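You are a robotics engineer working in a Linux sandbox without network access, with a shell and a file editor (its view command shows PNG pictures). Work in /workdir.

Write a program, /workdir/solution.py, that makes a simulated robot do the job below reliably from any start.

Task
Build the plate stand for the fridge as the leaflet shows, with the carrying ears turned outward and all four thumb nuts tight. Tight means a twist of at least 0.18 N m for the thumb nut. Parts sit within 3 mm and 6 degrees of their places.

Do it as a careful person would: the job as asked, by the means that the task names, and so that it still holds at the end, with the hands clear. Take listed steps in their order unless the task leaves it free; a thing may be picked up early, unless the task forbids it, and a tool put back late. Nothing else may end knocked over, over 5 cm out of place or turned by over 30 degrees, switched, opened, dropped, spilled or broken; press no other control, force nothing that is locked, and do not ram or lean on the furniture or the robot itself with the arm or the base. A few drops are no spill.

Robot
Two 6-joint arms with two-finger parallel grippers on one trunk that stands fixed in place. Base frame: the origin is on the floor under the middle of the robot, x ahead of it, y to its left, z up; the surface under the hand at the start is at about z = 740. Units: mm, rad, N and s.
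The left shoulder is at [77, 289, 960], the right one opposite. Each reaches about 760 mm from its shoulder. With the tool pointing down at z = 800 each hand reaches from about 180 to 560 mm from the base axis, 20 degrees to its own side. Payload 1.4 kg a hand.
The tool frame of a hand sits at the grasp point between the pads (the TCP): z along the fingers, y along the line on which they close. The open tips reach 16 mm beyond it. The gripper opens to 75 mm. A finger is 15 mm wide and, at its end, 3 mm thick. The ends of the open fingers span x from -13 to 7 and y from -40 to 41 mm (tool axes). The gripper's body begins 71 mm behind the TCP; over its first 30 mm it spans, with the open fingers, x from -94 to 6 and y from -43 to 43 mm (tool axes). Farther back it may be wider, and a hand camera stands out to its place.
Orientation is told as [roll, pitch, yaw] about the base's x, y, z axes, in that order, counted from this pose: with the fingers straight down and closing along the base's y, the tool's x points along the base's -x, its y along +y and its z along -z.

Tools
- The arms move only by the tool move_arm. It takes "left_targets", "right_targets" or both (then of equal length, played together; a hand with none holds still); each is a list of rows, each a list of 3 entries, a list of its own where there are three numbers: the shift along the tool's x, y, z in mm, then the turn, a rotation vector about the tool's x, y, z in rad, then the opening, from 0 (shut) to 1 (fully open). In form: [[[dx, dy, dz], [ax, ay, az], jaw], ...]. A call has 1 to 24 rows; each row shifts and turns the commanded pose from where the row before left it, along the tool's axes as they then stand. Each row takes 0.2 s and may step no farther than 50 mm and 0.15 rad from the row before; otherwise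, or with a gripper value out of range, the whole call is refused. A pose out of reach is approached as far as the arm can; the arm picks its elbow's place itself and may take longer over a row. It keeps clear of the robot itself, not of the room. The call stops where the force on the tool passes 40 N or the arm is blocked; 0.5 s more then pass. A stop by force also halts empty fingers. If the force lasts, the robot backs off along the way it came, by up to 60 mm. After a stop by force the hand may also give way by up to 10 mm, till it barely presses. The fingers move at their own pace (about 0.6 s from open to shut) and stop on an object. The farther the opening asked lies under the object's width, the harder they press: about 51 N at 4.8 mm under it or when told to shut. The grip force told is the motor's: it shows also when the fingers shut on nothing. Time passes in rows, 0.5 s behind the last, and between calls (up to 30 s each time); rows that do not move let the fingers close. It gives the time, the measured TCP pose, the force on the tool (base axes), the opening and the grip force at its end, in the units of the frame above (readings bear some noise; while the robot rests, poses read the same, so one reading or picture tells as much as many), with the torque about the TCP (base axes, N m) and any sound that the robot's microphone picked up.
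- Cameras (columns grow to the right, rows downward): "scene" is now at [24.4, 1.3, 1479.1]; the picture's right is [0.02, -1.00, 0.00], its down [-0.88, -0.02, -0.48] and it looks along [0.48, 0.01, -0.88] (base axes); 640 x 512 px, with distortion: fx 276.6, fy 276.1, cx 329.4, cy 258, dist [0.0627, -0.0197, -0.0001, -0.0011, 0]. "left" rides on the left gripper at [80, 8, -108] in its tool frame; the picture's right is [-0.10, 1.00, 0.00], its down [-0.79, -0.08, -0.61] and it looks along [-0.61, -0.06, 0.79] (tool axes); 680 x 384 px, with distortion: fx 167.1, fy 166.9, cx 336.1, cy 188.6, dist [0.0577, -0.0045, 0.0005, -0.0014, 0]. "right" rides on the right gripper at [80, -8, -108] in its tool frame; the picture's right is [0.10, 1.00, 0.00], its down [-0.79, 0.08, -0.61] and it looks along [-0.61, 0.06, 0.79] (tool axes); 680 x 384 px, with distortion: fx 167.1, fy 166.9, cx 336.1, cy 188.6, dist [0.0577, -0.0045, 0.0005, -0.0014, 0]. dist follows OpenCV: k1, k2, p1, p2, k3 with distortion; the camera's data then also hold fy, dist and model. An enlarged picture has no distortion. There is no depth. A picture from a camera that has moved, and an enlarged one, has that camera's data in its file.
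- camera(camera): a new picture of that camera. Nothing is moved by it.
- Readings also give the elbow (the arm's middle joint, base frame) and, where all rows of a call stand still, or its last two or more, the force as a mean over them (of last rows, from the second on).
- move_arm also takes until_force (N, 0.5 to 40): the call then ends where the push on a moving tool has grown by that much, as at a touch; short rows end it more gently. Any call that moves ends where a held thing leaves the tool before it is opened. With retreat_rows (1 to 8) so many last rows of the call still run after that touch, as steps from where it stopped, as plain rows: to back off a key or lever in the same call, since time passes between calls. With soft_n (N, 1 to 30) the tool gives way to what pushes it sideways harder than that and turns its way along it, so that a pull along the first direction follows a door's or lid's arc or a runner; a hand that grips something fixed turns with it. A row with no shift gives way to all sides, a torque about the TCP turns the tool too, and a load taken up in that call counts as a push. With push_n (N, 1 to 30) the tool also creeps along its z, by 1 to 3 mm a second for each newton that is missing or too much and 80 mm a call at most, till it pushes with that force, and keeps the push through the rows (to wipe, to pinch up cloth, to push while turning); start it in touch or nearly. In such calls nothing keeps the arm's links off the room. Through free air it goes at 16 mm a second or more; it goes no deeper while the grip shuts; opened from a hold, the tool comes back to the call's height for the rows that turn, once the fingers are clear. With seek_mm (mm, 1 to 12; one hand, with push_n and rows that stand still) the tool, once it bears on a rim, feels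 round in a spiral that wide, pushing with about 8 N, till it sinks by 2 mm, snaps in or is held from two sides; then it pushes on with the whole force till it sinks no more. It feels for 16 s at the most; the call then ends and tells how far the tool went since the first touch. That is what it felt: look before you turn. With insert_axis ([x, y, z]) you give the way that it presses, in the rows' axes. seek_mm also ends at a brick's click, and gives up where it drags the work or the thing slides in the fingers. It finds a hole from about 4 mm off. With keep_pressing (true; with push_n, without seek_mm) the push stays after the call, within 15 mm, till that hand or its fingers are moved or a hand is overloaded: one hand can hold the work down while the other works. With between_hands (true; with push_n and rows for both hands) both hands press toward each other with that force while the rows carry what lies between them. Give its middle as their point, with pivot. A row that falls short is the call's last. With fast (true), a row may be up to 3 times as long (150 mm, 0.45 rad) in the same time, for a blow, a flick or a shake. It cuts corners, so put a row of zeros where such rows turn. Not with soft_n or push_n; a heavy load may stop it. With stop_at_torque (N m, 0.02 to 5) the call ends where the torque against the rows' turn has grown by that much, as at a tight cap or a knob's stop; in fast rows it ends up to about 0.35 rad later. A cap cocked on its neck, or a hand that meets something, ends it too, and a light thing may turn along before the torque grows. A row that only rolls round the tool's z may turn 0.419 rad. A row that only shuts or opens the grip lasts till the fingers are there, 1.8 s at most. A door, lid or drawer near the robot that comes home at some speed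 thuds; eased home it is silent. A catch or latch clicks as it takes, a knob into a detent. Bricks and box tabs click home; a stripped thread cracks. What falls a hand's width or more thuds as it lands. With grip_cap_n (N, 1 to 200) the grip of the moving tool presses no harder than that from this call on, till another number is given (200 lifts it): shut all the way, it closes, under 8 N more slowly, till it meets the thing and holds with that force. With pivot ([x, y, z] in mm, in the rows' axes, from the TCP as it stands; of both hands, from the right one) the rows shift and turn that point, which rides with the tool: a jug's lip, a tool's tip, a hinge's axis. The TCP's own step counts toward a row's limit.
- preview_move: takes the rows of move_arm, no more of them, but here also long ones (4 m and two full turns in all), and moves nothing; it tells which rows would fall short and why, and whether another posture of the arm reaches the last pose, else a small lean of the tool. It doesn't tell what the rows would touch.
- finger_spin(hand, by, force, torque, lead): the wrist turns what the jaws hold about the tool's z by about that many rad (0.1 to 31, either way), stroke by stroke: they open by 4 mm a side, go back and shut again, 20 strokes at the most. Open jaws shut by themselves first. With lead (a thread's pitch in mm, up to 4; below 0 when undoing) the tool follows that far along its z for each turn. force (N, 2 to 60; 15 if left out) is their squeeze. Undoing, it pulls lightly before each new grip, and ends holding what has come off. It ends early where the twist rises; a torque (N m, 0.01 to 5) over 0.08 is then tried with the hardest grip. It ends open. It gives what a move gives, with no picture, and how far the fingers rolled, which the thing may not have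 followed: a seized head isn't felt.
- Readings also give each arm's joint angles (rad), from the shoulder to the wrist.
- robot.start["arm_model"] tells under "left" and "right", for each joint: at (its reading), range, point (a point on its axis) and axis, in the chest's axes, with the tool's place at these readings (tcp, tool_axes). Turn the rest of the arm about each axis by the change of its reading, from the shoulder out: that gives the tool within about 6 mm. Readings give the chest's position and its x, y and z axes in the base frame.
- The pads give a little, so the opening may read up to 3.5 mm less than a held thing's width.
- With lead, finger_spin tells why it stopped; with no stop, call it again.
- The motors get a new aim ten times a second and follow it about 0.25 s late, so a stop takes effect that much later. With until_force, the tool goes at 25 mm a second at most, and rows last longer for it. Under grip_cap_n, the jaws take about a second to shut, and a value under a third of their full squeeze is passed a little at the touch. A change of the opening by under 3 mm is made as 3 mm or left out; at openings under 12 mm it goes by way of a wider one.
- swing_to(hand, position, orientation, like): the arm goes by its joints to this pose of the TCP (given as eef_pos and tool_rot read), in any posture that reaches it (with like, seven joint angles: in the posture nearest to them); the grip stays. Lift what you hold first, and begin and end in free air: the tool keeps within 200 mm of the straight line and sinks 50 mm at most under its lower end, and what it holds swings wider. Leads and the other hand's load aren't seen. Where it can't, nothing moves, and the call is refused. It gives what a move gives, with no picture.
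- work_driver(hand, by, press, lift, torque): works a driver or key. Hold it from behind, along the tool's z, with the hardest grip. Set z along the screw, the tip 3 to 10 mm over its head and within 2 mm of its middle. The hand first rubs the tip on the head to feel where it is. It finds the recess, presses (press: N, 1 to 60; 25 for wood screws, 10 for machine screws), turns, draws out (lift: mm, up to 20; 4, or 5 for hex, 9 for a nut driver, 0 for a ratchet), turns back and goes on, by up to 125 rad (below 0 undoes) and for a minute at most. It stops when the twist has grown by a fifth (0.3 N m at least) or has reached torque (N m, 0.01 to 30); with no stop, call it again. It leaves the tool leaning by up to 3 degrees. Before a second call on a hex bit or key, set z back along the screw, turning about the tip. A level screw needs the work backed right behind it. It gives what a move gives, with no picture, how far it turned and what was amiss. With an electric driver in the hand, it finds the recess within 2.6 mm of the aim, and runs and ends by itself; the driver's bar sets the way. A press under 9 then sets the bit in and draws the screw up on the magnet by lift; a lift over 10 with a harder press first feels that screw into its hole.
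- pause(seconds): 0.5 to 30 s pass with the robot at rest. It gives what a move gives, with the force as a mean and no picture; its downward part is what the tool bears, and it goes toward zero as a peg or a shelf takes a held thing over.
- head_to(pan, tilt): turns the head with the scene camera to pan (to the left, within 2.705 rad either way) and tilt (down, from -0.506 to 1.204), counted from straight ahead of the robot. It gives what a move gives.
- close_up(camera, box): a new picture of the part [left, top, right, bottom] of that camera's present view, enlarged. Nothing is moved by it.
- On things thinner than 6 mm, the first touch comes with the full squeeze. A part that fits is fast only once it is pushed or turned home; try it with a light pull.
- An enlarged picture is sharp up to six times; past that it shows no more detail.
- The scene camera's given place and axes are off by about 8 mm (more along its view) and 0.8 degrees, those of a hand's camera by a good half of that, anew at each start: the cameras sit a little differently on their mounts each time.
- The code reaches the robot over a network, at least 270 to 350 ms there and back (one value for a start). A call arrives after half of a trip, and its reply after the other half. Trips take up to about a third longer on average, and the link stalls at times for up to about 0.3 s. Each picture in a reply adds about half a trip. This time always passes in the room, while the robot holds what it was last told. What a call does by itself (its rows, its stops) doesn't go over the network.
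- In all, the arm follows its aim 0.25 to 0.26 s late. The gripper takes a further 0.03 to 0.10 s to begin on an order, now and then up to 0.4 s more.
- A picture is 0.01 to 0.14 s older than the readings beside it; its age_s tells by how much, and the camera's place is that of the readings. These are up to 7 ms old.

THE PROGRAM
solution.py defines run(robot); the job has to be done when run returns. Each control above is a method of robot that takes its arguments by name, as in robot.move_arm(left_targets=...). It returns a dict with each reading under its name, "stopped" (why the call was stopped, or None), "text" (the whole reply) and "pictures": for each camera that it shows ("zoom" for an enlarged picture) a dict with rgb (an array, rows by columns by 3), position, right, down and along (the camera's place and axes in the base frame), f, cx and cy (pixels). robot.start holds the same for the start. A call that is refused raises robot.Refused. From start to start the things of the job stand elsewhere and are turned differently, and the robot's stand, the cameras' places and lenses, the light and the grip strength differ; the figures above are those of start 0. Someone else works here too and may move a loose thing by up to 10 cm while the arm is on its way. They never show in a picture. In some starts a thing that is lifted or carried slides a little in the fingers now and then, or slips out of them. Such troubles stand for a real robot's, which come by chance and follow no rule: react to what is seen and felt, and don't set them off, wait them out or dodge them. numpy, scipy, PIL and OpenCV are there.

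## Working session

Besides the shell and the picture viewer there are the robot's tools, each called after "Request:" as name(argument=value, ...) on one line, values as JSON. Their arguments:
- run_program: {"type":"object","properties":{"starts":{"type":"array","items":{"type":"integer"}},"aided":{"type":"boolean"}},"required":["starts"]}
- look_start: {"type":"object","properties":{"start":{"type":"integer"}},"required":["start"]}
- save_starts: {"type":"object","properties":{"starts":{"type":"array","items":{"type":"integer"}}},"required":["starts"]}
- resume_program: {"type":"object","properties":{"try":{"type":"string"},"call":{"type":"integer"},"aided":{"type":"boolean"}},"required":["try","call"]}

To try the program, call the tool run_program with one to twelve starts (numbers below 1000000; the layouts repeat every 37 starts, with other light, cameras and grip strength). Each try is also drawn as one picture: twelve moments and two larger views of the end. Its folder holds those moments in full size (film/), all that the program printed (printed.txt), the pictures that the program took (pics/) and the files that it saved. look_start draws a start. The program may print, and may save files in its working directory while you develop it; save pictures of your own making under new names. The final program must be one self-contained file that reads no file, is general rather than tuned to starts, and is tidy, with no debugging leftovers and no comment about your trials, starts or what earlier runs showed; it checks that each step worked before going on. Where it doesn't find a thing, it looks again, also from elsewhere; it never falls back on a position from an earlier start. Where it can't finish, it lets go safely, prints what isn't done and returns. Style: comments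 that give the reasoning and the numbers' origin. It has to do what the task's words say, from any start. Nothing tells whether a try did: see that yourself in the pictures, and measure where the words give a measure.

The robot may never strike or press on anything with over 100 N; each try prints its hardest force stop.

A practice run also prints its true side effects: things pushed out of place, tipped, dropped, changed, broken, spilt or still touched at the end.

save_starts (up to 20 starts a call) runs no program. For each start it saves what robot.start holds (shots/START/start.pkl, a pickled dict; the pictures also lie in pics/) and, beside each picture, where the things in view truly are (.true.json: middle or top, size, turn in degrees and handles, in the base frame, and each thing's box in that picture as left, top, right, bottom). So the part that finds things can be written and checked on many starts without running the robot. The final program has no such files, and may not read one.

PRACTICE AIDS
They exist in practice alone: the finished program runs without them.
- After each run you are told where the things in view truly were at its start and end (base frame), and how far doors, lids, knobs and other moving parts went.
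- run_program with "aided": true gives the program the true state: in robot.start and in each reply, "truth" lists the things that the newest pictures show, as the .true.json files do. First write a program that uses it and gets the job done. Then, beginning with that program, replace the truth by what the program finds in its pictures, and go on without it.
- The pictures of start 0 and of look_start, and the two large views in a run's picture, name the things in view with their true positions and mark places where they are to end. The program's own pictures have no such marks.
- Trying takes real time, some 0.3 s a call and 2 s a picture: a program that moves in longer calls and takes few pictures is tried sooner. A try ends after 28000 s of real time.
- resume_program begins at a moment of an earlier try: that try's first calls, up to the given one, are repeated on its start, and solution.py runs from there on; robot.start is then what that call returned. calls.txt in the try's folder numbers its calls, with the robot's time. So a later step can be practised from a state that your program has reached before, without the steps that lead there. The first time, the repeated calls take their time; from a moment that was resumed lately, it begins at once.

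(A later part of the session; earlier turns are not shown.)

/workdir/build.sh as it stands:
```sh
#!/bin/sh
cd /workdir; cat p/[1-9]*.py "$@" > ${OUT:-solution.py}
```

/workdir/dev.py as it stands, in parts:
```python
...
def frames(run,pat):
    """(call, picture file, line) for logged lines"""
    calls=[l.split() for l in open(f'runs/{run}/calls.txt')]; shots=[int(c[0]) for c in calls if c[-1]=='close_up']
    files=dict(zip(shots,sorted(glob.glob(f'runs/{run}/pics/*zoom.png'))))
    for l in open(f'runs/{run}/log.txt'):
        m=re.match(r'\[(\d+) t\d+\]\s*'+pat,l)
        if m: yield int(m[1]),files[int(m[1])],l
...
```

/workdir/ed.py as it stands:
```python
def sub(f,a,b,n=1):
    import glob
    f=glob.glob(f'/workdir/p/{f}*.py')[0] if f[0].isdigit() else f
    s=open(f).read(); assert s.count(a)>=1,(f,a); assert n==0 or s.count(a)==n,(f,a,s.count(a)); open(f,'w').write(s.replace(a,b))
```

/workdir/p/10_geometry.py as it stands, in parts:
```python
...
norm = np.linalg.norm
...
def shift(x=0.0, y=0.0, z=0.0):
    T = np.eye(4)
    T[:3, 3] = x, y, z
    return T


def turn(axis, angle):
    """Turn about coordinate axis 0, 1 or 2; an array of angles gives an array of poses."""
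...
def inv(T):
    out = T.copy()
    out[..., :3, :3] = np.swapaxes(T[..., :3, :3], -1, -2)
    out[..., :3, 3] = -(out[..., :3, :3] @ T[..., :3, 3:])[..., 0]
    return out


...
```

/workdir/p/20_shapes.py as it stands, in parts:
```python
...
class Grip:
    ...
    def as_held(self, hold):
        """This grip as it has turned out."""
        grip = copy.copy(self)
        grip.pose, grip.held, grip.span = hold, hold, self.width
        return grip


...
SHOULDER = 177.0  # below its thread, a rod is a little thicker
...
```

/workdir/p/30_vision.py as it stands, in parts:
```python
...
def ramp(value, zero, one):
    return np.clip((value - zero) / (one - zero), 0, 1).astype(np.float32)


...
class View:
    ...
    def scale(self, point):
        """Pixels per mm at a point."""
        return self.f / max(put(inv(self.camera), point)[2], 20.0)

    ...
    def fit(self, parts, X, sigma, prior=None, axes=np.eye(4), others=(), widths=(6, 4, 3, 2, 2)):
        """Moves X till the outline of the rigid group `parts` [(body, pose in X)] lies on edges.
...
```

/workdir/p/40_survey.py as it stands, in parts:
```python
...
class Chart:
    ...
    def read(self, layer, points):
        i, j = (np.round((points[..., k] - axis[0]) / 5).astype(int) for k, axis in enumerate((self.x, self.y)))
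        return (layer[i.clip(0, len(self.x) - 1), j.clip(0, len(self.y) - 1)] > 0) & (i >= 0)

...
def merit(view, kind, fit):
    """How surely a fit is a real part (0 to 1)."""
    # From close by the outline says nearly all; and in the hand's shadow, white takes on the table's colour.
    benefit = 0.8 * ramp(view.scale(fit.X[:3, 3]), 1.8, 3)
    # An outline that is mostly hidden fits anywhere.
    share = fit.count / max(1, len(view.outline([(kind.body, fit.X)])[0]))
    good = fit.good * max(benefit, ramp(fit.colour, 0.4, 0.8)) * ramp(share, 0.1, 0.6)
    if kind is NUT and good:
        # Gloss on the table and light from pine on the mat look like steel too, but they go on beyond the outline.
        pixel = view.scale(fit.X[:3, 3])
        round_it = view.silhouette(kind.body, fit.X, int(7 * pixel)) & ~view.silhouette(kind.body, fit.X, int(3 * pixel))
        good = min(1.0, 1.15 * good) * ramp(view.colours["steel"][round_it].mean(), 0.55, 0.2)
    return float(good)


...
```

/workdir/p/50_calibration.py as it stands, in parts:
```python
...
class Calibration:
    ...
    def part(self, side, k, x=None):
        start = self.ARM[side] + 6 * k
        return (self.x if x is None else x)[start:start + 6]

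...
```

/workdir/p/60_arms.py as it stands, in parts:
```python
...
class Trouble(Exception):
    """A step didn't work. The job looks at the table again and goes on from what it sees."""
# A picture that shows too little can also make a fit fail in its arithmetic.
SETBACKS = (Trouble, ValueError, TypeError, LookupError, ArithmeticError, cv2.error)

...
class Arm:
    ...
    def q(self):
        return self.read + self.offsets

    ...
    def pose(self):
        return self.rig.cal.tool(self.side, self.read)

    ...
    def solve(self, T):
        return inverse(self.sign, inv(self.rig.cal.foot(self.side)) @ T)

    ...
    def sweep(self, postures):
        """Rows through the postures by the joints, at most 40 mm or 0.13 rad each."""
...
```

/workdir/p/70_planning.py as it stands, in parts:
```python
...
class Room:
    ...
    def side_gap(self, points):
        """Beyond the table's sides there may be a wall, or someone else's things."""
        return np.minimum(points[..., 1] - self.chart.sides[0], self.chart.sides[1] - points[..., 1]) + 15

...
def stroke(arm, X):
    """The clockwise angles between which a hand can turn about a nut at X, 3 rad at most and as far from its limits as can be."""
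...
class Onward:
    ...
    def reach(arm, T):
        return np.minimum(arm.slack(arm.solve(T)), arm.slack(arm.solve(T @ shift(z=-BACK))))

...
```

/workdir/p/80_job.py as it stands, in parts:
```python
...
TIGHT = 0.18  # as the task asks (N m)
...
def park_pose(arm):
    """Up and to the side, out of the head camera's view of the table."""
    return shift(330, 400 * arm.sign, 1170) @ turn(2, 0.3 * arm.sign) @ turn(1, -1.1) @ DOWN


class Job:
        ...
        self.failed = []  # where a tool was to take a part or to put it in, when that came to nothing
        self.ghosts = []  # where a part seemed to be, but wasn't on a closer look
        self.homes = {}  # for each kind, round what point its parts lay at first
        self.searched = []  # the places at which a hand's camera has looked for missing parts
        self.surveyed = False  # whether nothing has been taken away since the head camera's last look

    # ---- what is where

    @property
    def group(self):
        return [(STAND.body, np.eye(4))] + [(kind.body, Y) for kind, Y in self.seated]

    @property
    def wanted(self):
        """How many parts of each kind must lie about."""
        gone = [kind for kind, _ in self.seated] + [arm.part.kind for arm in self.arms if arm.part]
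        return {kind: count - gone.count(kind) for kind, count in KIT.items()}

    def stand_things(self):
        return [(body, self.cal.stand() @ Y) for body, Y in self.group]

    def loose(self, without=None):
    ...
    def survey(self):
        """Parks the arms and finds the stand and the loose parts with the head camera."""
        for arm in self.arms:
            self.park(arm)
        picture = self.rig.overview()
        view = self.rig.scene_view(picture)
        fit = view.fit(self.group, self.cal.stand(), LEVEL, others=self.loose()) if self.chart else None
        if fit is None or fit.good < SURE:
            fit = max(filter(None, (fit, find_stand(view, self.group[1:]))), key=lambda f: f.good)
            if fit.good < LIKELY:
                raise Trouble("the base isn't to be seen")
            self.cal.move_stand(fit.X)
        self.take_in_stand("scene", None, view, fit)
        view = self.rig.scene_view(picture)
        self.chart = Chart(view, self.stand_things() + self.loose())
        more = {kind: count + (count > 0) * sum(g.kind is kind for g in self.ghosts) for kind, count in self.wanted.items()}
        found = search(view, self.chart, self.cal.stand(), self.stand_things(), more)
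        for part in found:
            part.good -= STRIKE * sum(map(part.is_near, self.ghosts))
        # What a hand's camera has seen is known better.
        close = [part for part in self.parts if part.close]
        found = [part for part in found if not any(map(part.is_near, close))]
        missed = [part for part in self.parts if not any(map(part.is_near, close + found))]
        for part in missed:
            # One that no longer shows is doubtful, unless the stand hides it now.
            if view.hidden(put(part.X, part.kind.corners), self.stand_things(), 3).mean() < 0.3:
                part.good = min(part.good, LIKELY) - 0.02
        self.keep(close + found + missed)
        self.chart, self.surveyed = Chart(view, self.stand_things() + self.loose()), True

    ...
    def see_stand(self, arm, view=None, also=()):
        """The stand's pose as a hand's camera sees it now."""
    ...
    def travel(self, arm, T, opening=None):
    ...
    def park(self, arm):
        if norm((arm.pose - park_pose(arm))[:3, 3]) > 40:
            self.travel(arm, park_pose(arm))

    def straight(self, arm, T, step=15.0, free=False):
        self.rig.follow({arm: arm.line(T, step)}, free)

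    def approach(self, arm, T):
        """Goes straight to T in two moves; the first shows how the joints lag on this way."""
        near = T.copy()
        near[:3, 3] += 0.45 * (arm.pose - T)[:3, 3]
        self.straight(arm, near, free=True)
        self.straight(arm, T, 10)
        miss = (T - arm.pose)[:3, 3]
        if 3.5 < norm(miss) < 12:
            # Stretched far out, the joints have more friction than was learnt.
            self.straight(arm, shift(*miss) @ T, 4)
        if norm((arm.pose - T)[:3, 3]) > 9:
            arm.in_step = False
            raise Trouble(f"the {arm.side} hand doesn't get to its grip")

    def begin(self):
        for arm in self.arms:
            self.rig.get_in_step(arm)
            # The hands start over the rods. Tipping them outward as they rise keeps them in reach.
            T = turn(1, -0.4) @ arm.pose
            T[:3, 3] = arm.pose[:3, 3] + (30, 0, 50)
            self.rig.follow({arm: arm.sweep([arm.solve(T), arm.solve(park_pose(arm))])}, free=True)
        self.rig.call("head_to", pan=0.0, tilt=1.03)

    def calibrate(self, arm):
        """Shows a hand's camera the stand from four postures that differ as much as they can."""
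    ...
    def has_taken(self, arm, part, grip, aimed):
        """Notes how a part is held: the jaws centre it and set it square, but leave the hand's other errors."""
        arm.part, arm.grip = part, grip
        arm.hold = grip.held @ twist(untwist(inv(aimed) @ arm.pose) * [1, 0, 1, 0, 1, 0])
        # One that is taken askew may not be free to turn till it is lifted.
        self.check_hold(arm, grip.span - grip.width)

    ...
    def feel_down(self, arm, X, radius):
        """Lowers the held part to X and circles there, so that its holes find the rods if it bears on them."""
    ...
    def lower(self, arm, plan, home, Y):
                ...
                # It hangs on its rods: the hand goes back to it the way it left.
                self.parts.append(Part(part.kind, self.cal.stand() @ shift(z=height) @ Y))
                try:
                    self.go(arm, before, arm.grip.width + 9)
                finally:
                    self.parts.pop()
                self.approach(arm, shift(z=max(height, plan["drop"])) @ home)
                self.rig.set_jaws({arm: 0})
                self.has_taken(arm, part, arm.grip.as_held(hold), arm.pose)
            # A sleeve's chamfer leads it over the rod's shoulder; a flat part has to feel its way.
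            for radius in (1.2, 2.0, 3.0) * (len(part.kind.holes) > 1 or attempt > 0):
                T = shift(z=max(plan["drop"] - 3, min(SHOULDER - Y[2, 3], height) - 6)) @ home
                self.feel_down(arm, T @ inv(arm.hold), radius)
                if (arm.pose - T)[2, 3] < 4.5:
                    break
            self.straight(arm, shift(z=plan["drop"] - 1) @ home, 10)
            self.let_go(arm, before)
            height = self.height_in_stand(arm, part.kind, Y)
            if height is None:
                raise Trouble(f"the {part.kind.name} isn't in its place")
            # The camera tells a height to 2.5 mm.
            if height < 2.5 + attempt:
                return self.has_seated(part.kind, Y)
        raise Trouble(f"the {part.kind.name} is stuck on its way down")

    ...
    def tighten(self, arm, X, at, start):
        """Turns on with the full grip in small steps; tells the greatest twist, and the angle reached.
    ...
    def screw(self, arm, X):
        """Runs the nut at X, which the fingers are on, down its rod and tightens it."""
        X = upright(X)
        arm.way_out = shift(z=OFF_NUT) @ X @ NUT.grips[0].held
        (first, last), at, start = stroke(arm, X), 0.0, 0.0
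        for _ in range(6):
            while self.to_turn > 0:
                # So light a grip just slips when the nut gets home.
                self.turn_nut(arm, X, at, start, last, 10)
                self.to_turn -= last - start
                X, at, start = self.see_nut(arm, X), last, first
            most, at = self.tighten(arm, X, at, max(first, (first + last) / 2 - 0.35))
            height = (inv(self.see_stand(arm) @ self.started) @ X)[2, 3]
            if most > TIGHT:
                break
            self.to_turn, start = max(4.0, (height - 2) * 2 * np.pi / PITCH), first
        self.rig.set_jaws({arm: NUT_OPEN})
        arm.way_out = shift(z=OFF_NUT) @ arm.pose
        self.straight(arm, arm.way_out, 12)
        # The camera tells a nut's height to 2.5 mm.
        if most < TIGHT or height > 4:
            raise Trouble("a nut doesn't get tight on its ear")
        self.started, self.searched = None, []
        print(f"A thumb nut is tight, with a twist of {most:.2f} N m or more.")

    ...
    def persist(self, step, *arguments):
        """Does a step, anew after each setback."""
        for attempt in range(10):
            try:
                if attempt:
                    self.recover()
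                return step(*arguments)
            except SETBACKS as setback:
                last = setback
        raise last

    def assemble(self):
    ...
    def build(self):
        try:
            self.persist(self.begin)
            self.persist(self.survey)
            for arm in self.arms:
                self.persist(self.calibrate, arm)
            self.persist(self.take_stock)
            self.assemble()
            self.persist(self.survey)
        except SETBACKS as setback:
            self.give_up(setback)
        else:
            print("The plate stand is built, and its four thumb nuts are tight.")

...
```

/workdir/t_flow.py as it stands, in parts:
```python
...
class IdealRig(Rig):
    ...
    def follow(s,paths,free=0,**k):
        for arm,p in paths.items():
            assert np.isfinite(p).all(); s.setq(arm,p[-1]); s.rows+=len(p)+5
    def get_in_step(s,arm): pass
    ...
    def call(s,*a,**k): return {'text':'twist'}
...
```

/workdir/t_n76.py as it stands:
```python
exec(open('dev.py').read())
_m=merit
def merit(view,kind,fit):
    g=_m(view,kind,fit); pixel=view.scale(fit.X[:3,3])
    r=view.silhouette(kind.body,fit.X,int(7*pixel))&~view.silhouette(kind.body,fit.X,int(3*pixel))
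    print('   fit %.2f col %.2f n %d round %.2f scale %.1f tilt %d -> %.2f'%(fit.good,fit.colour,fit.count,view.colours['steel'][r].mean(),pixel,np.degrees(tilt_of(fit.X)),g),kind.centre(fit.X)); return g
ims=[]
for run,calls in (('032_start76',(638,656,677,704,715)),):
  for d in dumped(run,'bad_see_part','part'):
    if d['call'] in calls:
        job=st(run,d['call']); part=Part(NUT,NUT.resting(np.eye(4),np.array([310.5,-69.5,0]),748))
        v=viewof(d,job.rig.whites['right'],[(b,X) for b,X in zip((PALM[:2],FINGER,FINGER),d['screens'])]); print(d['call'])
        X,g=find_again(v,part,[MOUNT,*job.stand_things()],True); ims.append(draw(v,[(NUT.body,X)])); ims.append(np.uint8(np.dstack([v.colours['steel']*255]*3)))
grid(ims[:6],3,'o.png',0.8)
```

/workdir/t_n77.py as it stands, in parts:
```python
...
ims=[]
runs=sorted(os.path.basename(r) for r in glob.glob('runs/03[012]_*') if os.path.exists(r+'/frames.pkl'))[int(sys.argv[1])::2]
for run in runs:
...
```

```bash
cd /workdir; export OMP_NUM_THREADS=1; sed -i "s/runs\/03\[012\]_\*/runs\/03[12]_*/" t_n77.py
(timeout 400 python t_n77.py 0 > tmp/fa.txt 2>&1 & timeout 400 python t_n77.py 1 > tmp/fb.txt 2>&1; wait); sort -k4 -n tmp/fa.txt tmp/fb.txt
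```

```text
031_start27 857 fit 0.04 round 0.41 scale 4.6 -> 0.02 162
032_start105 425 fit 0.04 round 0.02 scale 4.8 -> 0.04 205
031_start27 727 fit 0.08 round 0.53 scale 4.2 -> 0.00 170
031_start36 596 fit 0.10 round 0.00 scale 4.7 -> 0.09 189
031_start27 573 fit 0.12 round 0.28 scale 4.8 -> 0.08 165
031_start27 851 fit 0.12 round 0.37 scale 4.5 -> 0.06 151
031_start29 602 fit 0.16 round 0.02 scale 5.4 -> 0.15 224
032_start76 683 fit 0.21 round 0.03 scale 4.5 -> 0.19 186
032_start99 703 fit 0.23 round 0.03 scale 5.5 -> 0.21 225
031_start27 720 fit 0.24 round 0.32 scale 5.6 -> 0.15 220
031_start27 733 fit 0.31 round 0.32 scale 4.7 -> 0.18 127
032_start89 552 fit 0.31 round 0.02 scale 4.6 -> 0.29 119
031_start27 836 fit 0.43 round 0.01 scale 5.8 -> 0.40 231
032_start76 648 fit 0.54 round 0.11 scale 4.2 -> 0.50 175
031_start27 681 fit 0.55 round 0.39 scale 4.7 -> 0.23 194
031_start27 842 fit 0.74 round 0.44 scale 1.4 -> 0.17 68
032_start76 704 fit 0.90 round 0.40 scale 5.0 -> 0.35 194
032_start76 656 fit 0.91 round 0.37 scale 5.1 -> 0.43 194
032_start76 677 fit 0.92 round 0.40 scale 5.0 -> 0.36 194
032_start76 638 fit 0.93 round 0.42 scale 5.1 -> 0.32 197
```

```bash
cd /workdir; export OMP_NUM_THREADS=1; python - <<'E'
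exec(open('ed.py').read())
# merit
sub('40','''    benefit = 0.8 * ramp(view.scale(fit.X[:3, 3]), 1.8, 3)
''','''    pixel = view.scale(fit.X[:3, 3])
    close = ramp(pixel, 1.8, 3)
''')
sub('40','max(benefit, ramp(fit.colour, 0.4, 0.8))','max(0.8 * close, ramp(fit.colour, 0.4, 0.8))')
sub('40','''        pixel = view.scale(fit.X[:3, 3])
        round_it =''','''        round_it =''')
sub('40','''        good = min(1.0, 1.15 * good) * ramp(view.colours["steel"][round_it].mean(), 0.55, 0.2)
''','''        alone = ramp(view.colours["steel"][round_it].mean(), 0.55, 0.2)
        good = min(1.0, 1.15 * good) * max(alone, close * ramp(fit.good, 0.65, 0.85))
''')
# walls
sub('70','''        """Beyond the table's sides there may be a wall, or someone else's things."""
        return np.minimum(points[..., 1] - self.chart.sides[0], self.chart.sides[1] - points[..., 1]) + 15''',
'''        """Right at the table's sides, which are known to a cell, there may be a wall or someone else's things."""
        return np.minimum(points[..., 1] - self.chart.sides[0], self.chart.sides[1] - points[..., 1]) - 5''')
sub('80','''        if norm((arm.pose - park_pose(arm))[:3, 3]) > 40:
            self.travel(arm, park_pose(arm))
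''','''        if norm((arm.pose - park_pose(arm))[:3, 3]) < 40:
            return
        if self.chart:
            return self.travel(arm, park_pose(arm))
        # Nothing is known of the room yet. A hand may start next to a wall, so it first swings inward;
        # or over the rods, so it then rises, tipping outward to stay in reach.
        self.rig.get_in_step(arm)
        inward = np.r_[max(arm.q[0], -0.2), arm.q[1:]]
        T = arm.frames(inward)[3]
        raised = shift(*T[:3, 3] + (30, 0, 50)) @ turn(1, -0.4) @ shift(*-T[:3, 3]) @ T
        postures = [q for q in (inward, arm.solve(raised), arm.solve(park_pose(arm))) if np.isfinite(q).all()]
        self.rig.follow({arm: arm.sweep(postures)}, free=True)
''')
sub('80','''        for arm in self.arms:
            self.rig.get_in_step(arm)
            # The hands start over the rods. Tipping them outward as they rise keeps them in reach.
            T = turn(1, -0.4) @ arm.pose
            T[:3, 3] = arm.pose[:3, 3] + (30, 0, 50)
            self.rig.follow({arm: arm.sweep([arm.solve(T), arm.solve(park_pose(arm))])}, free=True)
        self.rig.call("head_to", pan=0.0, tilt=1.03)
''','''        self.rig.call("head_to", pan=0.0, tilt=1.03)
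        self.survey()
''')
sub('80','''            self.persist(self.begin)
            self.persist(self.survey)
''','''            self.persist(self.begin)
''')
# approach
sub('80','''        if 3.5 < norm(miss) < 12:
            # Stretched far out, the joints have more friction than was learnt.
''','''        if 3.5 < norm(miss) < 12 and arm.force < 10:
            # It doesn't bear on anything; stretched far out, the joints have more friction than was learnt.
''')
sub('60','''    @property
    def torque(self):''','''    @property
    def force(self):
        return norm(self.rig.state[self.side + "_contact_force"])

    @property
    def torque(self):''')
sub('60','SETBACKS = (Trouble, ValueError, TypeError, LookupError, ArithmeticError, cv2.error)','SETBACKS = (Trouble, ValueError, TypeError, AttributeError, LookupError, ArithmeticError, cv2.error)')
# lower
sub('80','''            for radius in (1.2, 2.0, 3.0) * (len(part.kind.holes) > 1 or attempt > 0):
                T = shift(z=max(plan["drop"] - 3, min(SHOULDER - Y[2, 3], height) - 6)) @ home
                self.feel_down(arm, T @ inv(arm.hold), radius)
                if (arm.pose - T)[2, 3] < 4.5:
                    break
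            self.straight(arm, shift(z=plan["drop"] - 1) @ home, 10)
''','''            T, caught = shift(z=max(plan["drop"] - 3, min(SHOULDER - Y[2, 3], height) - 6)) @ home, False
            for radius in (1.2, 2.0, 3.0) * (len(part.kind.holes) > 1 or attempt > 0):
                self.feel_down(arm, T @ inv(arm.hold), radius)
                caught = (arm.pose - T)[2, 3] > 4.5
                if not caught:
                    break
            if caught and (T - home)[2, 3] > plan["drop"] + 20:
                # A push of some 20 N may still do it; going on all the way would force it.
                self.straight(arm, shift(z=-15) @ T, 5)
                if (arm.pose - T)[2, 3] > -3:
                    raise Trouble(f"the {part.kind.name} catches on a rod's shoulder")
            self.straight(arm, shift(z=plan["drop"] - 1) @ home, 10)
''')
# screw
sub('80','''        (first, last), at, start = stroke(arm, X), 0.0, 0.0
        for _ in range(6):''','''        (first, last), at, start, most = stroke(arm, X), 0.0, 0.0, 0.0
        for attempt in range(6):''')
sub('80','''            most, at = self.tighten(arm, X, at, max(first, (first + last) / 2 - 0.35))
            height = (inv(self.see_stand(arm) @ self.started) @ X)[2, 3]
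            if most > TIGHT:
                break
''','''            reached, at = self.tighten(arm, X, at, max(first, (first + last) / 2 - 0.35))
            height = (inv(self.see_stand(arm) @ self.started) @ X)[2, 3]
            most = max(most, reached)
            # A twist that only just passes is tried for twice more.
            if most > TIGHT * (1.25 if attempt < 2 else 1):
                break
''')
sub('80','''            except SETBACKS as setback:
                last = setback
''','''            except SETBACKS as setback:
                print(f"Setback: {setback}.")
                last = setback
''')
E
python t_n76.py | grep -A1 "^[0-9]"; grep -n "SHOULDER\b" p/20_shapes.py; grep -n "def begin" -B3 -A6 p/80_job.py
```

```text
638
   fit 0.93 col 0.35 n 197 round 0.42 scale 5.1 tilt 0 -> 0.85 [309.96 -70.36 754.96]
656
   fit 0.91 col 0.30 n 194 round 0.37 scale 5.1 tilt 0 -> 0.83 [310.6  -70.65 754.76]
677
   fit 0.92 col 0.34 n 194 round 0.40 scale 5.0 tilt 0 -> 0.85 [310.09 -70.96 754.96]
704
   fit 0.91 col 0.30 n 194 round 0.40 scale 5.0 tilt 0 -> 0.83 [310.52 -70.59 754.92]
715
   fit 0.88 col 0.34 n 201 round 0.26 scale 5.2 tilt 0 -> 0.81 [311.29 -72.41 754.27]
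219:SHOULDER = 177.0  # below its thread, a rod is a little thicker
292-            arm.in_step = False
293-            raise Trouble(f"the {arm.side} hand doesn't get to its grip")
294-
295:    def begin(self):
296-        self.rig.call("head_to", pan=0.0, tilt=1.03)
297-        self.survey()
298-
299-    def calibrate(self, arm):
300-        """Shows a hand's camera the stand from four postures that differ as much as they can."""
301-        q, T = viewpoints(self.room(), arm, put(self.cal.stand(), (0, 0, 80)), 340)
```

```bash
cd /workdir; export OMP_NUM_THREADS=1; python - <<'E'
exec(open('ed.py').read())
sub('80','''                self.has_taken(arm, part, arm.grip.as_held(hold), arm.pose)
''','''                self.has_taken(arm, part, arm.grip.as_held(hold), arm.pose)
                arm.way_out = shift(z=plan["clear"]) @ home
''')
E
sed -n 1,59p p/10_geometry.py; sed -n 1,115p p/20_shapes.py; sed -n 148,276p p/20_shapes.py
```

```text
"""Builds the plate stand: ring, short sleeves, bars, long sleeves, bars, ears, thumb nuts.

Parts are found by fitting their outlines in the pictures. A small planner picks arm and grip
for each of them, with a stop to change the grip where no single one will do. Just over its
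place, the part and the stand are measured in the same hand picture, so that the arm's own
errors drop out. Units are mm, rad and N; a pose is a 4 x 4 matrix.
"""
import contextlib
import copy
import functools
import itertools

import cv2
import numpy as np
from scipy.sparse.csgraph import dijkstra
from scipy.spatial import ConvexHull, cKDTree
from scipy.spatial.transform import Rotation

# ---------------------------------------------------------------------------------- geometry

TABLE = 740.0
SIDES = {"left": 1.0, "right": -1.0}
UP = np.array([0.0, 0.0, 1.0])
DOWN = np.diag([-1.0, 1.0, -1.0, 1.0])  # the tool with its fingers straight down
norm = np.linalg.norm


def unit(v):
    return np.asarray(v, float) / norm(v, axis=-1, keepdims=True)


def shift(x=0.0, y=0.0, z=0.0):
    T = np.eye(4)
    T[:3, 3] = x, y, z
    return T


def turn(axis, angle):
    """Turn about coordinate axis 0, 1 or 2; an array of angles gives an array of poses."""
    angle = np.asarray(angle, float)
    T = np.tile(np.eye(4), angle.shape + (1, 1))
    i, j = (axis + 1) % 3, (axis + 2) % 3
    T[..., i, i] = T[..., j, j] = np.cos(angle)
    T[..., j, i] = np.sin(angle)
    T[..., i, j] = -np.sin(angle)
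    return T


def inv(T):
    out = T.copy()
    out[..., :3, :3] = np.swapaxes(T[..., :3, :3], -1, -2)
    out[..., :3, 3] = -(out[..., :3, :3] @ T[..., :3, 3:])[..., 0]
    return out


def put(T, points):
    """Points (n, 3) moved by one pose or by each of an array of poses."""
    moved = np.asarray(points, float) @ np.swapaxes(T[..., :3, :3], -1, -2)
    return moved + (T[..., None, :3, 3] if moved.ndim > 1 else T[:3, 3])
# ------------------------------------------------------------------------------------ shapes
# A body is a list of boxes and tubes. Each tells its edges as seen from an eye (points,
# tangents), what it hides, spots where its colour shows, and a core of balls for collisions.

def circle(centre, radius, step):
    a = around(max(10, int(2 * np.pi * radius / step)))
    out = np.column_stack([np.cos(a), np.sin(a), 0 * a])
    return np.add(centre, radius * out), np.cross(UP, out), out


def spread(lo, hi, step):
    """The middles of pieces about one step long from lo to hi."""
    n = max(1, int((hi - lo) / step))
    return lo + (np.arange(n) + 0.5) * (hi - lo) / n


class Hull:
    """The convex solid round some corners."""

    def __init__(self, corners):
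        self.corners = np.array(corners, float)
        self.planes = np.unique(ConvexHull(self.corners).equations.round(6), axis=0)

    def hides(self, eye, points, grow):
        rate = (points - eye) @ self.planes[:, :3].T
        t = (grow - self.planes @ np.r_[eye, 1]) / np.where(abs(rate) < 1e-9, 1e-9, rate)
        return np.where(rate <= -1e-9, t, 0).max(1).clip(0) < np.where(rate > -1e-9, t, 1).min(1).clip(None, 1)


class Box(Hull):
    def __init__(self, lo, hi, colour="", holes=()):
        super().__init__(list(itertools.product(*zip(lo, hi))))
        self.lo, self.hi, self.colour, self.holes = np.array(lo, float), np.array(hi, float), colour, holes
        self.ball = r = (self.hi - self.lo).min() / 2
        rows = [np.linspace(a + r, b - r, 1 + int(np.ceil((b - a - 2 * r) / max(2 * r, 9)))) for a, b in zip(lo, hi)]
        self.core = np.array(list(itertools.product(*rows)))
        self.spots = np.array(list(itertools.product(*[spread(a, b, 13) for a, b in zip(lo, hi)])))

    def edges(self, eye, step):
        for a in range(3):
            b, c = (a + 1) % 3, (a + 2) % 3
            along = spread(self.lo[a], self.hi[a], step)
            for (vb, sb), (vc, sc) in itertools.product(*[((self.lo[k], -1), (self.hi[k], 1)) for k in (b, c)]):
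                if (eye[b] - vb) * sb > 0 or (eye[c] - vc) * sc > 0:
                    points = np.empty((len(along), 3))
                    points[:, a], points[:, b], points[:, c] = along, vb, vc
                    yield points, np.tile(np.eye(3)[a], (len(along), 1))
        for x, y, r in self.holes:
            yield circle((x, y, self.hi[2] if eye[2] > self.hi[2] else self.lo[2]), r, step / 2)[:2]


class Tube:
    """Upright round thing. `rims` names the ends (-1 foot, 1 top) that show as an edge."""

    def __init__(self, z0, z1, radius, bore=0.0, colour="", at=(0, 0), rims=(-1, 1), chamfer=0.0):
        self.at, self.z0, self.z1, self.radius, self.bore = np.array(at, float), z0, z1, radius, bore
        self.colour, self.rims, self.chamfer, self.mouth = colour, rims, chamfer, bore + chamfer
        self.corners = np.vstack([circle((*at, z), radius, radius / 3)[0] for z in (z0, z1)])
        if radius < 10:
            self.ball = radius
            ends = min(radius / 2, (z1 - z0) / 2)
            heights = np.linspace(z0 + ends, z1 - ends, 1 + int((z1 - z0) / max(radius, 7)))
            self.core = np.array([(*at, z) for z in heights])
        else:
            self.ball = min(radius - bore, z1 - z0) / 2
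            heights = np.unique([z0 + self.ball, z1 - self.ball])
            self.core = np.vstack([circle((*at, z), radius - self.ball, 9)[0] for z in heights])
        # From above, the middle is the dark bore; so the spots lie in the wall.
        wall = (radius + bore) / 2
        self.spots = np.vstack([circle((*at, z), wall, 13)[0] for z in spread(z0, z1, 13)])

    def edges(self, eye, step):
        away = eye[:2] - self.at
        if norm(away) > self.radius:
            z = spread(self.z0, self.z1, step)
            for a in np.arctan2(away[1], away[0]) + np.arccos(self.radius / norm(away)) * np.array([1, -1]):
                side = self.at + self.radius * np.array([np.cos(a), np.sin(a)])
                yield np.column_stack([np.tile(side, (len(z), 1)), z]), np.tile(UP, (len(z), 1))
        for end in self.rims:
            z = self.z1 if end > 0 else self.z0
            points, tangents, out = circle((*self.at, z), self.radius, min(step, self.radius / 3))
            facing = (eye[2] - z) * end > 0
            seen = facing | (((eye - points) * out).sum(1) > 0)
            yield points[seen], tangents[seen]
            if self.bore and facing and 0 < self.chamfer < step / 2.2:
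                # From afar the chamfer is too fine to show.
                yield circle((*self.at, z - end * self.chamfer / 2), self.bore, step)[:2]
            elif self.bore and facing:
                yield circle((*self.at, z), self.mouth, min(step, self.bore / 3))[:2]
            if facing and self.chamfer >= step / 2.2:
                # The bore's near end, and what shows of its far end through that.
                near, far = (z - end * depth for depth in (self.chamfer, self.z1 - self.z0 - self.chamfer))
                yield circle((*self.at, near), self.bore, min(step, self.bore / 3))[:2]
                points, tangents, _ = circle((*self.at, far), self.bore, min(step, self.bore / 3))
                seen = norm((eye + (points - eye) * (near - eye[2]) / (far - eye[2]))[:, :2] - self.at, axis=1) < self.bore
                yield points[seen], tangents[seen]

    def hides(self, eye, points, grow):
        ray, e = points - eye, eye[:2] - self.at
        a, b = (ray[:, :2] ** 2).sum(1) + 1e-12, ray[:, :2] @ e

        def inside(r):
            w = np.sqrt(np.maximum(b * b - a * (e @ e - r * r), 0))
            return (-b - w) / a, (-b + w) / a

        dz = np.where(abs(ray[:, 2]) < 1e-9, 1e-9, ray[:, 2])
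        ta, tb = (self.z0 - grow - eye[2]) / dz, (self.z1 + grow - eye[2]) / dz
        t0, t1 = inside(self.radius + grow)
        t0, t1 = np.maximum(t0, np.minimum(ta, tb)).clip(0), np.minimum(t1, np.maximum(ta, tb)).clip(None, 1)
        if not self.bore:
            return t0 < t1
        u0, u1 = inside(self.mouth - grow)
        return (t0 < t1) & ~((u0 <= t0) & (u1 >= t1))


    return [(PALM[:2], T), (FINGER, T @ shift(y=opening / 2)), (FINGER, T @ MIRROR @ shift(y=opening / 2))]


# ------------------------------------------------------------------------------------- parts
# All sizes were measured in enlarged pictures. A part's origin is the middle of its underside
# as it sits in the stand; the stand's is on the table under the middle of the board.

class Grip:
    """A way to hold a part: the tool's pose in the part's frame, and the width that is held.

    The pads' middle, 7 mm short of the tips, comes to `point`; the jaws close along the part's
    y, turned by `yaw`. `pitch` tips the tool about that line (above 0: the camera goes down).
    `side` (180: from below) and `lean` tip it the other way, and `skew` adds to the yaw. The jaws
    take lean and skew out as they shut, so `held` is the tool's pose from then on. Only a `final` grip can put the part in its place. A part that rights
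    itself may be put down `settle` degrees aslant; `release` is its pose then, counted from
    that in which it comes to rest.
    """

    def __init__(self, point, width, pitch=0, lean=0, side=0, yaw=0, skew=0, cost=0.0, final=True, settle=0):
        self.pose, self.held = (shift(*point) @ turn(2, np.radians(yaw + k * skew)) @ turn(0, np.radians(side + k * lean))
                                @ turn(1, -np.radians(pitch)) @ DOWN @ shift(z=7 - TIP) for k in (1, 0))
        self.span = width / np.cos(np.radians(skew)) + 20 * np.tan(np.radians(abs(skew)))  # what the open jaws have to clear
        self.release = shift(*point) @ shift(z=abs(settle) / 10) @ turn(1, np.radians(settle)) @ inv(shift(*point))
        self.width, self.final = width, final and not side
        self.cost = cost + (pitch / 45) ** 2 + abs(lean) / 5 + abs(skew) / 3

    def as_held(self, hold):
        """This grip as it has turned out."""
        grip = copy.copy(self)
        grip.pose, grip.held, grip.span = hold, hold, self.width
        return grip


class Kind:
    """A kind of part. `same` lists turns that change nothing, `rests` how it may lie, in groups from the usual to the rare."""

    def __init__(self, name, body, same, rests, grips, holes=((0, 0),)):
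        self.name, self.body, self.same, self.rests, self.grips = name, body, np.array(same), rests, grips
        self.holes = np.array([(x, y, 0.0) for x, y in holes])
        self.corners = np.vstack([s.corners for s in body])
        self.middle = (self.corners.min(0) + self.corners.max(0)) / 2
        self.size = norm(self.corners - self.middle, axis=1).max()
        self.round = len(self.same) > 2

    def centre(self, X):
        return put(X, self.middle)

    def bottom(self, X):
        return put(X, self.corners)[:, 2].min()

    def resting(self, R, xy, floor):
        """The pose with turn R that has its middle over xy and its lowest point on the floor."""
        return shift(*(xy[:2] - self.centre(R)[:2]), floor - self.bottom(R)) @ R


def tipped(axis, degrees, count):
    return list(turn(2, around(count)) @ turn(axis, np.radians(degrees)))


def sleeve(name, length, colour):
    over = shift(z=length) @ turn(1, np.pi)
    grips = [Grip((0, 0, z), 18, pitch, cost=cost) for z, cost in ((length - 15, 0), (length / 2, 0.5))
             for pitch in (-25, -12, 0, 15, 28, 40, 50, 60, 75, 90)]
    # Far off, the fingers have to point outward. If it stands, its very top keeps the camera off the table.
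    grips += [Grip((0, 0, length - 7), 18, pitch, cost=1) for pitch in (55, 60, 65)]
    grips += [Grip((0, 0, length - 12), 18, pitch, final=False) for pitch in (-42, -55, -70)]
    return Kind(name, [Tube(0, length, 9, 4.5, colour, chamfer=1.2)], [*turn(2, around(24)), *(turn(2, around(24)) @ over)],
                [[np.eye(4)], tipped(1, 90, 24)[:12]], grips)


ROD_X, ROD_Y, ROD_TOP, BOARD_TOP, BOSS_TOP = 120.0, 45.0, 192.0, 18.0, 23.0
SHOULDER = 177.0  # below its thread, a rod is a little thicker
RODS = [(x * ROD_X, y * ROD_Y) for x in (1, -1) for y in (1, -1)]
HOLE = 4.8  # radius of the holes in bars and ears

# Board and boss have rounded edges, which show 2 mm lower than their tops.
STAND = Kind("base", [Box((-134.7, -74.6, 4.2), (134.7, 74.6, BOARD_TOP - 2), "pine"),
                      Tube(BOARD_TOP - 2, BOSS_TOP - 1.8, 50.8, 0, "grey", rims=(1,))]
             + [Tube(*size, at=rod, rims=rims) for rod in RODS
                for size, rims in (((BOARD_TOP, ROD_TOP - 1, 3.9), ()), ((ROD_TOP - 1, ROD_TOP, 3.1), (1,)))],
             turn(2, around(2)), [tipped(0, 0, 72)[:36]], [])
RING = Kind("ring", [Tube(0, 14, 60, 52, "green")], [*turn(2, around(24)), *(turn(2, around(24)) @ shift(z=14) @ turn(1, np.pi))],
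            [[np.eye(4)]], [Grip((0, 56, 14), 8, pitch, yaw=yaw) for yaw in (0, 180) for pitch in (0, 15)])
SHORT = sleeve("short sleeve", 58, "white")
LONG = sleeve("long sleeve", 78, "black")
BAR = Kind("bar", [Box((-135, -12, 0), (135, 12, 10), "wood", [(x, 0, HOLE) for x in (ROD_X, -ROD_X)]),
                   Box((-55, -7, 10), (55, 7, 11), "green")],
           turn(2, around(2)), [tipped(0, 0, 60)[:30], tipped(0, 27, 60), tipped(0, 180, 60)[:30], tipped(0, 90, 60)],
           [Grip((x, 0, 8.5), 24, pitch, lean, cost=abs(x) / 50, final=abs(x) < 60)
            for x in (0, 20, -20, 55, -55, 95, -95) for pitch in (-25, -12, 0, 12, 25, 42)
            for lean in ((0, 7, -7, 14, -14) if abs(x) != 20 else (0,))]
           # Far off, the hand only reaches with its fingers pointing outward.
           + [Grip((x, 0, 8.5), 24, 42, lean, skew=skew, final=False) for x in (0, 55, -55, 85, -85, 118, -118)
              for skew, lean in ((20, 0), (-20, 0), (20, 9), (-20, -9), (35, 0), (-35, 0), (35, 5), (-35, -5), (45, 0), (-45, 0), (45, 5), (-45, -5))]
           + [Grip((x, y, z), width, pitch, lean, side, cost=abs(x) / 100) for x in (65, -65, 95, -95) for pitch in (-25, 0, 20, 42)
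              for y, z, width, side, leans in ((0, 1.5, 24, 180, (0, 10, -10)), (-5, 5, 10, 90, (0,)), (5, 5, 10, -90, (0,))) for lean in leans],
           [(ROD_X, 0), (-ROD_X, 0)])
EAR = Kind("ear", [Box((-57, -12, 0), (57, 12, 4), "green", [(x, 0, HOLE) for x in (ROD_Y, -ROD_Y)]),
                   Box((-24, 12, 0), (24, 28.3, 4), "green"), Box((-24, 28.3, 0), (24, 32, 15.5), "green")],
           [np.eye(4)], [tipped(0, 0, 36), tipped(0, 15, 36) + tipped(0, -15, 36), tipped(0, 164, 36)],
           [Grip((x, 10, z), 44, pitch, side=side, yaw=yaw, cost=abs(x) / 24) for yaw in (0, 180) for pitch in (-20, 0, 15, 28, 40)
            for x, z, side in ((0, 6, 0), (12, 6, 0), (-12, 6, 0), (14, -3, 180), (-14, -3, 180))]
           # Where the hand has no room for these: leaning away from its lip, by the lip's ends, or by one end of its strip.
           + [Grip((0, 10, 9), 44, pitch, lean * np.cos(np.radians(yaw)), yaw=yaw) for yaw in (0, 180) for pitch in (0, 20) for lean in (10, 18)]
           + [Grip((0, 25, 7), 48, pitch, lean, yaw=yaw, cost=1) for yaw in (90, -90) for pitch in (-25, 0, 20, 40, 55) for lean in (0, 10, -10)]
           + [Grip((x, 0, 6), 24, pitch, yaw=yaw, cost=2, final=False) for yaw in (0, 180) for pitch in (-25, 0, 20, 40) for x in (42, -42)],
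           [(ROD_Y, 0), (-ROD_Y, 0)])
NUT = Kind("thumb nut", [Tube(5.3, 15, 13.5, 4.35, "steel"), Tube(0, 5.3, 7.5, 4.35, "steel", rims=(-1,))],
           turn(2, around(24)),
           [[np.eye(4), turn(1, np.pi)], [R for tilt, n in ((22, 8), (45, 12), (68, 16), (90, 16)) for R in tipped(1, tilt, n)]],
           # It falls back on its hub from up to 38 degrees, as its weight lies 9.6 mm over a foot 7.5 mm in radius.
           [Grip((0, 0, 11), 27, pitch, final=pitch == 0, settle=np.clip(0.45 * pitch, -20, 20))
            for pitch in (0, -15, 15, -30, 30, -45, 45, -60, 60, -75, 75, -90, 90)]
           + [Grip((0, 0, 7), 27, pitch, side=180) for pitch in range(-75, 76, 25)])
KIT = {RING: 1, SHORT: 4, BAR: 4, LONG: 4, EAR: 2, NUT: 4}

# The leaflet's steps 2 to 8: the kind of part, and its places in the stand's frame. Each layer
# lies on the one before. An ear's lip is on its +y side, which has to point away from the middle.
LOWER_BARS = BOARD_TOP + 58
UPPER_BARS = LOWER_BARS + 10 + 78
STEPS = [(RING, [shift(z=BOARD_TOP)]),
         (SHORT, [shift(*rod, BOARD_TOP) for rod in RODS]),
         (BAR, [shift(0, y, LOWER_BARS) for y in (ROD_Y, -ROD_Y)]),
         (LONG, [shift(*rod, LOWER_BARS + 10) for rod in RODS]),
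         (BAR, [shift(0, y, UPPER_BARS) for y in (ROD_Y, -ROD_Y)]),
         (EAR, [shift(end * ROD_X, 0, UPPER_BARS + 10) @ turn(2, -end * np.pi / 2) for end in (1, -1)]),
         (NUT, [shift(*rod, UPPER_BARS + 14) for rod in RODS])]
```

```bash
cd /workdir; cat p/50_calibration.py; ./build.sh; awk '{l=length($0); if(l>120)a++; if(l>130)b++; if(l>140)c++} END{print NR,a,b,c}' solution.py
python - <<'E'
import ast,re,collections
src=open('/workdir/solution.py').read(); t=ast.parse(src)
words=collections.Counter(re.findall(r'[A-Za-z_]\w*',re.sub(r'#.*','',src)))
defs=set()
for n in ast.walk(t):
    if isinstance(n,(ast.FunctionDef,ast.ClassDef)): defs.add(n.name)
    if isinstance(n,ast.Name) and isinstance(n.ctx,ast.Store): defs.add(n.id)
    if isinstance(n,ast.Attribute) and isinstance(n.ctx,ast.Store): defs.add(n.attr)
    if isinstance(n,ast.alias): defs.add(n.asname or n.name)
print('once:',[d for d in defs if words[d]<2])
for f in ast.walk(t):
    if isinstance(f,ast.FunctionDef):
        st={n.id for n in ast.walk(f) if isinstance(n,ast.Name) and isinstance(n.ctx,ast.Store)}|{a.arg for a in f.args.args}
        ld={n.id for n in ast.walk(f) if isinstance(n,ast.Name) and isinstance(n.ctx,ast.Load)}
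        if st-ld-{'_','self'}: print(f.name,st-ld-{'_','self'})
attrs={n.attr for n in ast.walk(t) if isinstance(n,ast.Attribute) and isinstance(n.ctx,ast.Store)}-{n.attr for n in ast.walk(t) if isinstance(n,ast.Attribute) and isinstance(n.ctx,ast.Load)}
print('attrs never read',attrs)
E
```

```text
# ------------------------------------------------------------------------------- calibration

class Calibration:
    """A Kalman filter for what the readings get wrong, and for where the stand is.

    The world is the frame in which the table is level at TABLE. Each picture of the stand ties
    one camera to it; the fingertips tie a hand's camera to its tool.
    """

    ARM = {"left": 0, "right": 18}  # each has 6 numbers for its foot, its joints and its camera's mount
    SCENE, STAND = slice(36, 42), slice(42, 45)
    # Spreads: as given for the cameras; the wrist's last joints are off by the most, 2 to 6 degrees.
    SPREAD = 2 * ([4] * 3 + [0.003] * 3 + [0.012, 0.012, 0.012, 0.03, 0.05, 0.05] + [4] * 3 + [0.008] * 3) \
        + [8] * 3 + [0.014] * 3 + [0] * 3
    PLAY = 0.002  # of a joint, unseen by its motor (rad)

    def __init__(self, mounts, head):
        self.mounts, self.head = mounts, head
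        self.x, self.P = np.zeros(45), np.diag(np.square(self.SPREAD))

    def part(self, side, k, x=None):
        start = self.ARM[side] + 6 * k
        return (self.x if x is None else x)[start:start + 6]

    def foot(self, side, x=None):
        shoulder = shift(60, 300 * SIDES[side], 960)
        return shoulder @ twist(self.part(side, 0, x)) @ inv(shoulder)

    def tool(self, side, q, x=None):
        return self.foot(side, x) @ forward(SIDES[side], q + self.part(side, 1, x))

    def camera(self, name, q=None, x=None):
        if name == "scene":
            return self.head @ twist((self.x if x is None else x)[self.SCENE])
        return self.tool(name, q, x) @ self.mounts[name] @ twist(self.part(name, 2, x))

    def stand(self, x=None):
        x, y, yaw = (self.x if x is None else x)[self.STAND]
        return shift(x, y, TABLE) @ turn(2, yaw)

    def move_stand(self, X, mm=200.0):
        """The stand is now thought to be at X, give or take so many mm."""
        self.x[self.STAND] = X[0, 3], X[1, 3], yaw_of(X)
        self.P[self.STAND, self.STAND] += np.diag(np.square([mm, mm, mm / 130]))

    def update(self, residual, noise, side=None):
        """Moves the estimate so that residual(x) gets small, unless that is unlikely (over 6 sigma)."""
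        x = self.x
        for _ in range(2):
            r = residual(x)
            J = np.column_stack([(residual(x + 1e-5 * e) - r) / 1e-5 for e in np.eye(len(x))])
            joints = self.part(side, 1, J.T).T * self.PLAY if side else np.zeros((len(r), 1))
            S = J @ self.P @ J.T + noise + joints @ joints.T
            gain, miss = self.P @ J.T @ np.linalg.inv(S), r + J @ (self.x - x)
            x = self.x - gain @ miss
        if miss @ np.linalg.solve(S, miss) > 36:
            return False
        self.x, self.P = x, self.P - gain @ S @ gain.T
        return True

    def saw_stand(self, name, q, camera, fit):
        """Takes in a fit of the stand that was made with the camera thought to be at `camera`."""
        def residual(x):
            return untwist(inv(fit.frame) @ camera @ inv(self.camera(name, q, x)) @ self.stand(x) @ inv(fit.X) @ fit.frame)

        # Neighbouring edge points share their errors, so a fit is worth about a fifth of what it claims.
        noise = np.linalg.inv(0.2 * fit.info + np.diag([1e-4] * 3 + [1] * 3)) + np.diag(np.square([0.3] * 3 + [0.001] * 3))
        if name == "scene":
            return self.update(residual, noise)
        start = self.ARM[name] + 6
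        self.P[start:start + 6, start:start + 6] += np.eye(6) * 0.0005 ** 2  # the errors drift with the posture
        return self.update(residual, noise, name)

    def saw_fingertips(self, side, pictures, opening):
        """Finds the two open fingertips in pictures of the same box. They are dark in all of them."""
        view = View(pictures[0], self.mounts[side] @ twist(self.part(side, 2)), np.zeros(3))
        light = cv2.GaussianBlur(np.max([p["rgb"].mean(2) / p["rgb"].mean() for p in pictures], axis=0), (0, 0), 0.7)
        grid = np.dstack(np.meshgrid(*map(np.arange, view.size)))
        for y in (1, -1):
            tip = np.array([5.2, y * (opening / 2 + 1), 14.7])  # the rounded corner that the camera sees
            apex, root = view.pixels([tip, (-6, y * (opening / 2 + 4), -20)])
            window = norm(grid - apex, axis=2) < 12 * view.scale(tip)
            dark = window & (light < np.mean(np.percentile(light[window], [8, 70])))
            _, labels, stats, _ = cv2.connectedComponentsWithStats(np.uint8(dark))
            finger = grid[labels == 1 + stats[1:, 4].argmax()]
            ahead = finger @ unit(apex - root)
            seen = (finger[ahead > ahead.max() - 1.5].mean(0) + unit(apex - root) - view.c) / view.f

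            def residual(x):
                local = put(inv(self.mounts[side] @ twist(self.part(side, 2, x))), tip)
                return local[:2] / local[2] - seen

            self.update(residual, np.eye(2) * 0.003 ** 2)


def find_stand_again(view, seated, X, others=()):
    """The stand near pose X, where either the camera is turned from where it is read, or the stand has been shifted."""
    group = [(STAND.body, np.eye(4)), *seated]
    eye, middle = view.camera, put(X, (0, 0, BOARD_TOP))

    def refined(start, widths, sigma=(30, 30, 20, 0.06, 0.06, 0.1)):
        result = view.fit(group, start, sigma, others=others, widths=(*widths, 6, 4, 3, 2, 2))
        # Pine on pine shows no edge, so the fuller the stand is, the less of its outline can be found.
        result.good += min(0.01 * len(seated), 0.12)
        return result

    def with_camera_turned(roll):
        rolled = eye @ turn(2, roll) @ inv(eye)
        score, step = view.slide([(body, rolled @ X @ Y) for body, Y in group], int(min(0.16 * view.f, 150)))
        was, now = (unit(np.r_[view.pixels(put(rolled, middle)) + s - view.c, view.f]) for s in (0, step))
        return score, eye @ twist(np.r_[0, 0, 0, np.cross(was, now)]) @ inv(eye) @ rolled @ X

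    fit = refined(X, (10,), (8, 8, 8, 0.03, 0.03, 0.03))
    if fit.good < SEEN:
        starts = [start for _, start in sorted(map(with_camera_turned, np.arange(-0.12, 0.13, 0.03)), key=lambda t: -t[0])[:3]]
        starts.append(view.match(STAND, [X @ turn(2, yaw) for yaw in (0, 0.05, -0.05, 0.1, -0.1)], 60, LEVEL, others, seated).X)
        fit = max([fit] + [refined(start, widths) for start in starts for widths in ((8,), (16, 12, 10, 8))], key=lambda f: f.good)
    if fit.good < SEEN:
        # If the camera is shifted and turned at once, the board may fit while the rods' tops lie far off.
        tilts = [turn(2, a) @ turn(0, 0.08) @ turn(2, -a) for a in around(8)]
        fit = max([fit] + [refined(start @ tilt, (10, 8)) for start in (fit.X, starts[0], starts[-1]) for tilt in tilts], key=lambda f: f.good)
    return fit


2864 100 36 10
once: ['__getitem__']
attrs never read set()
```

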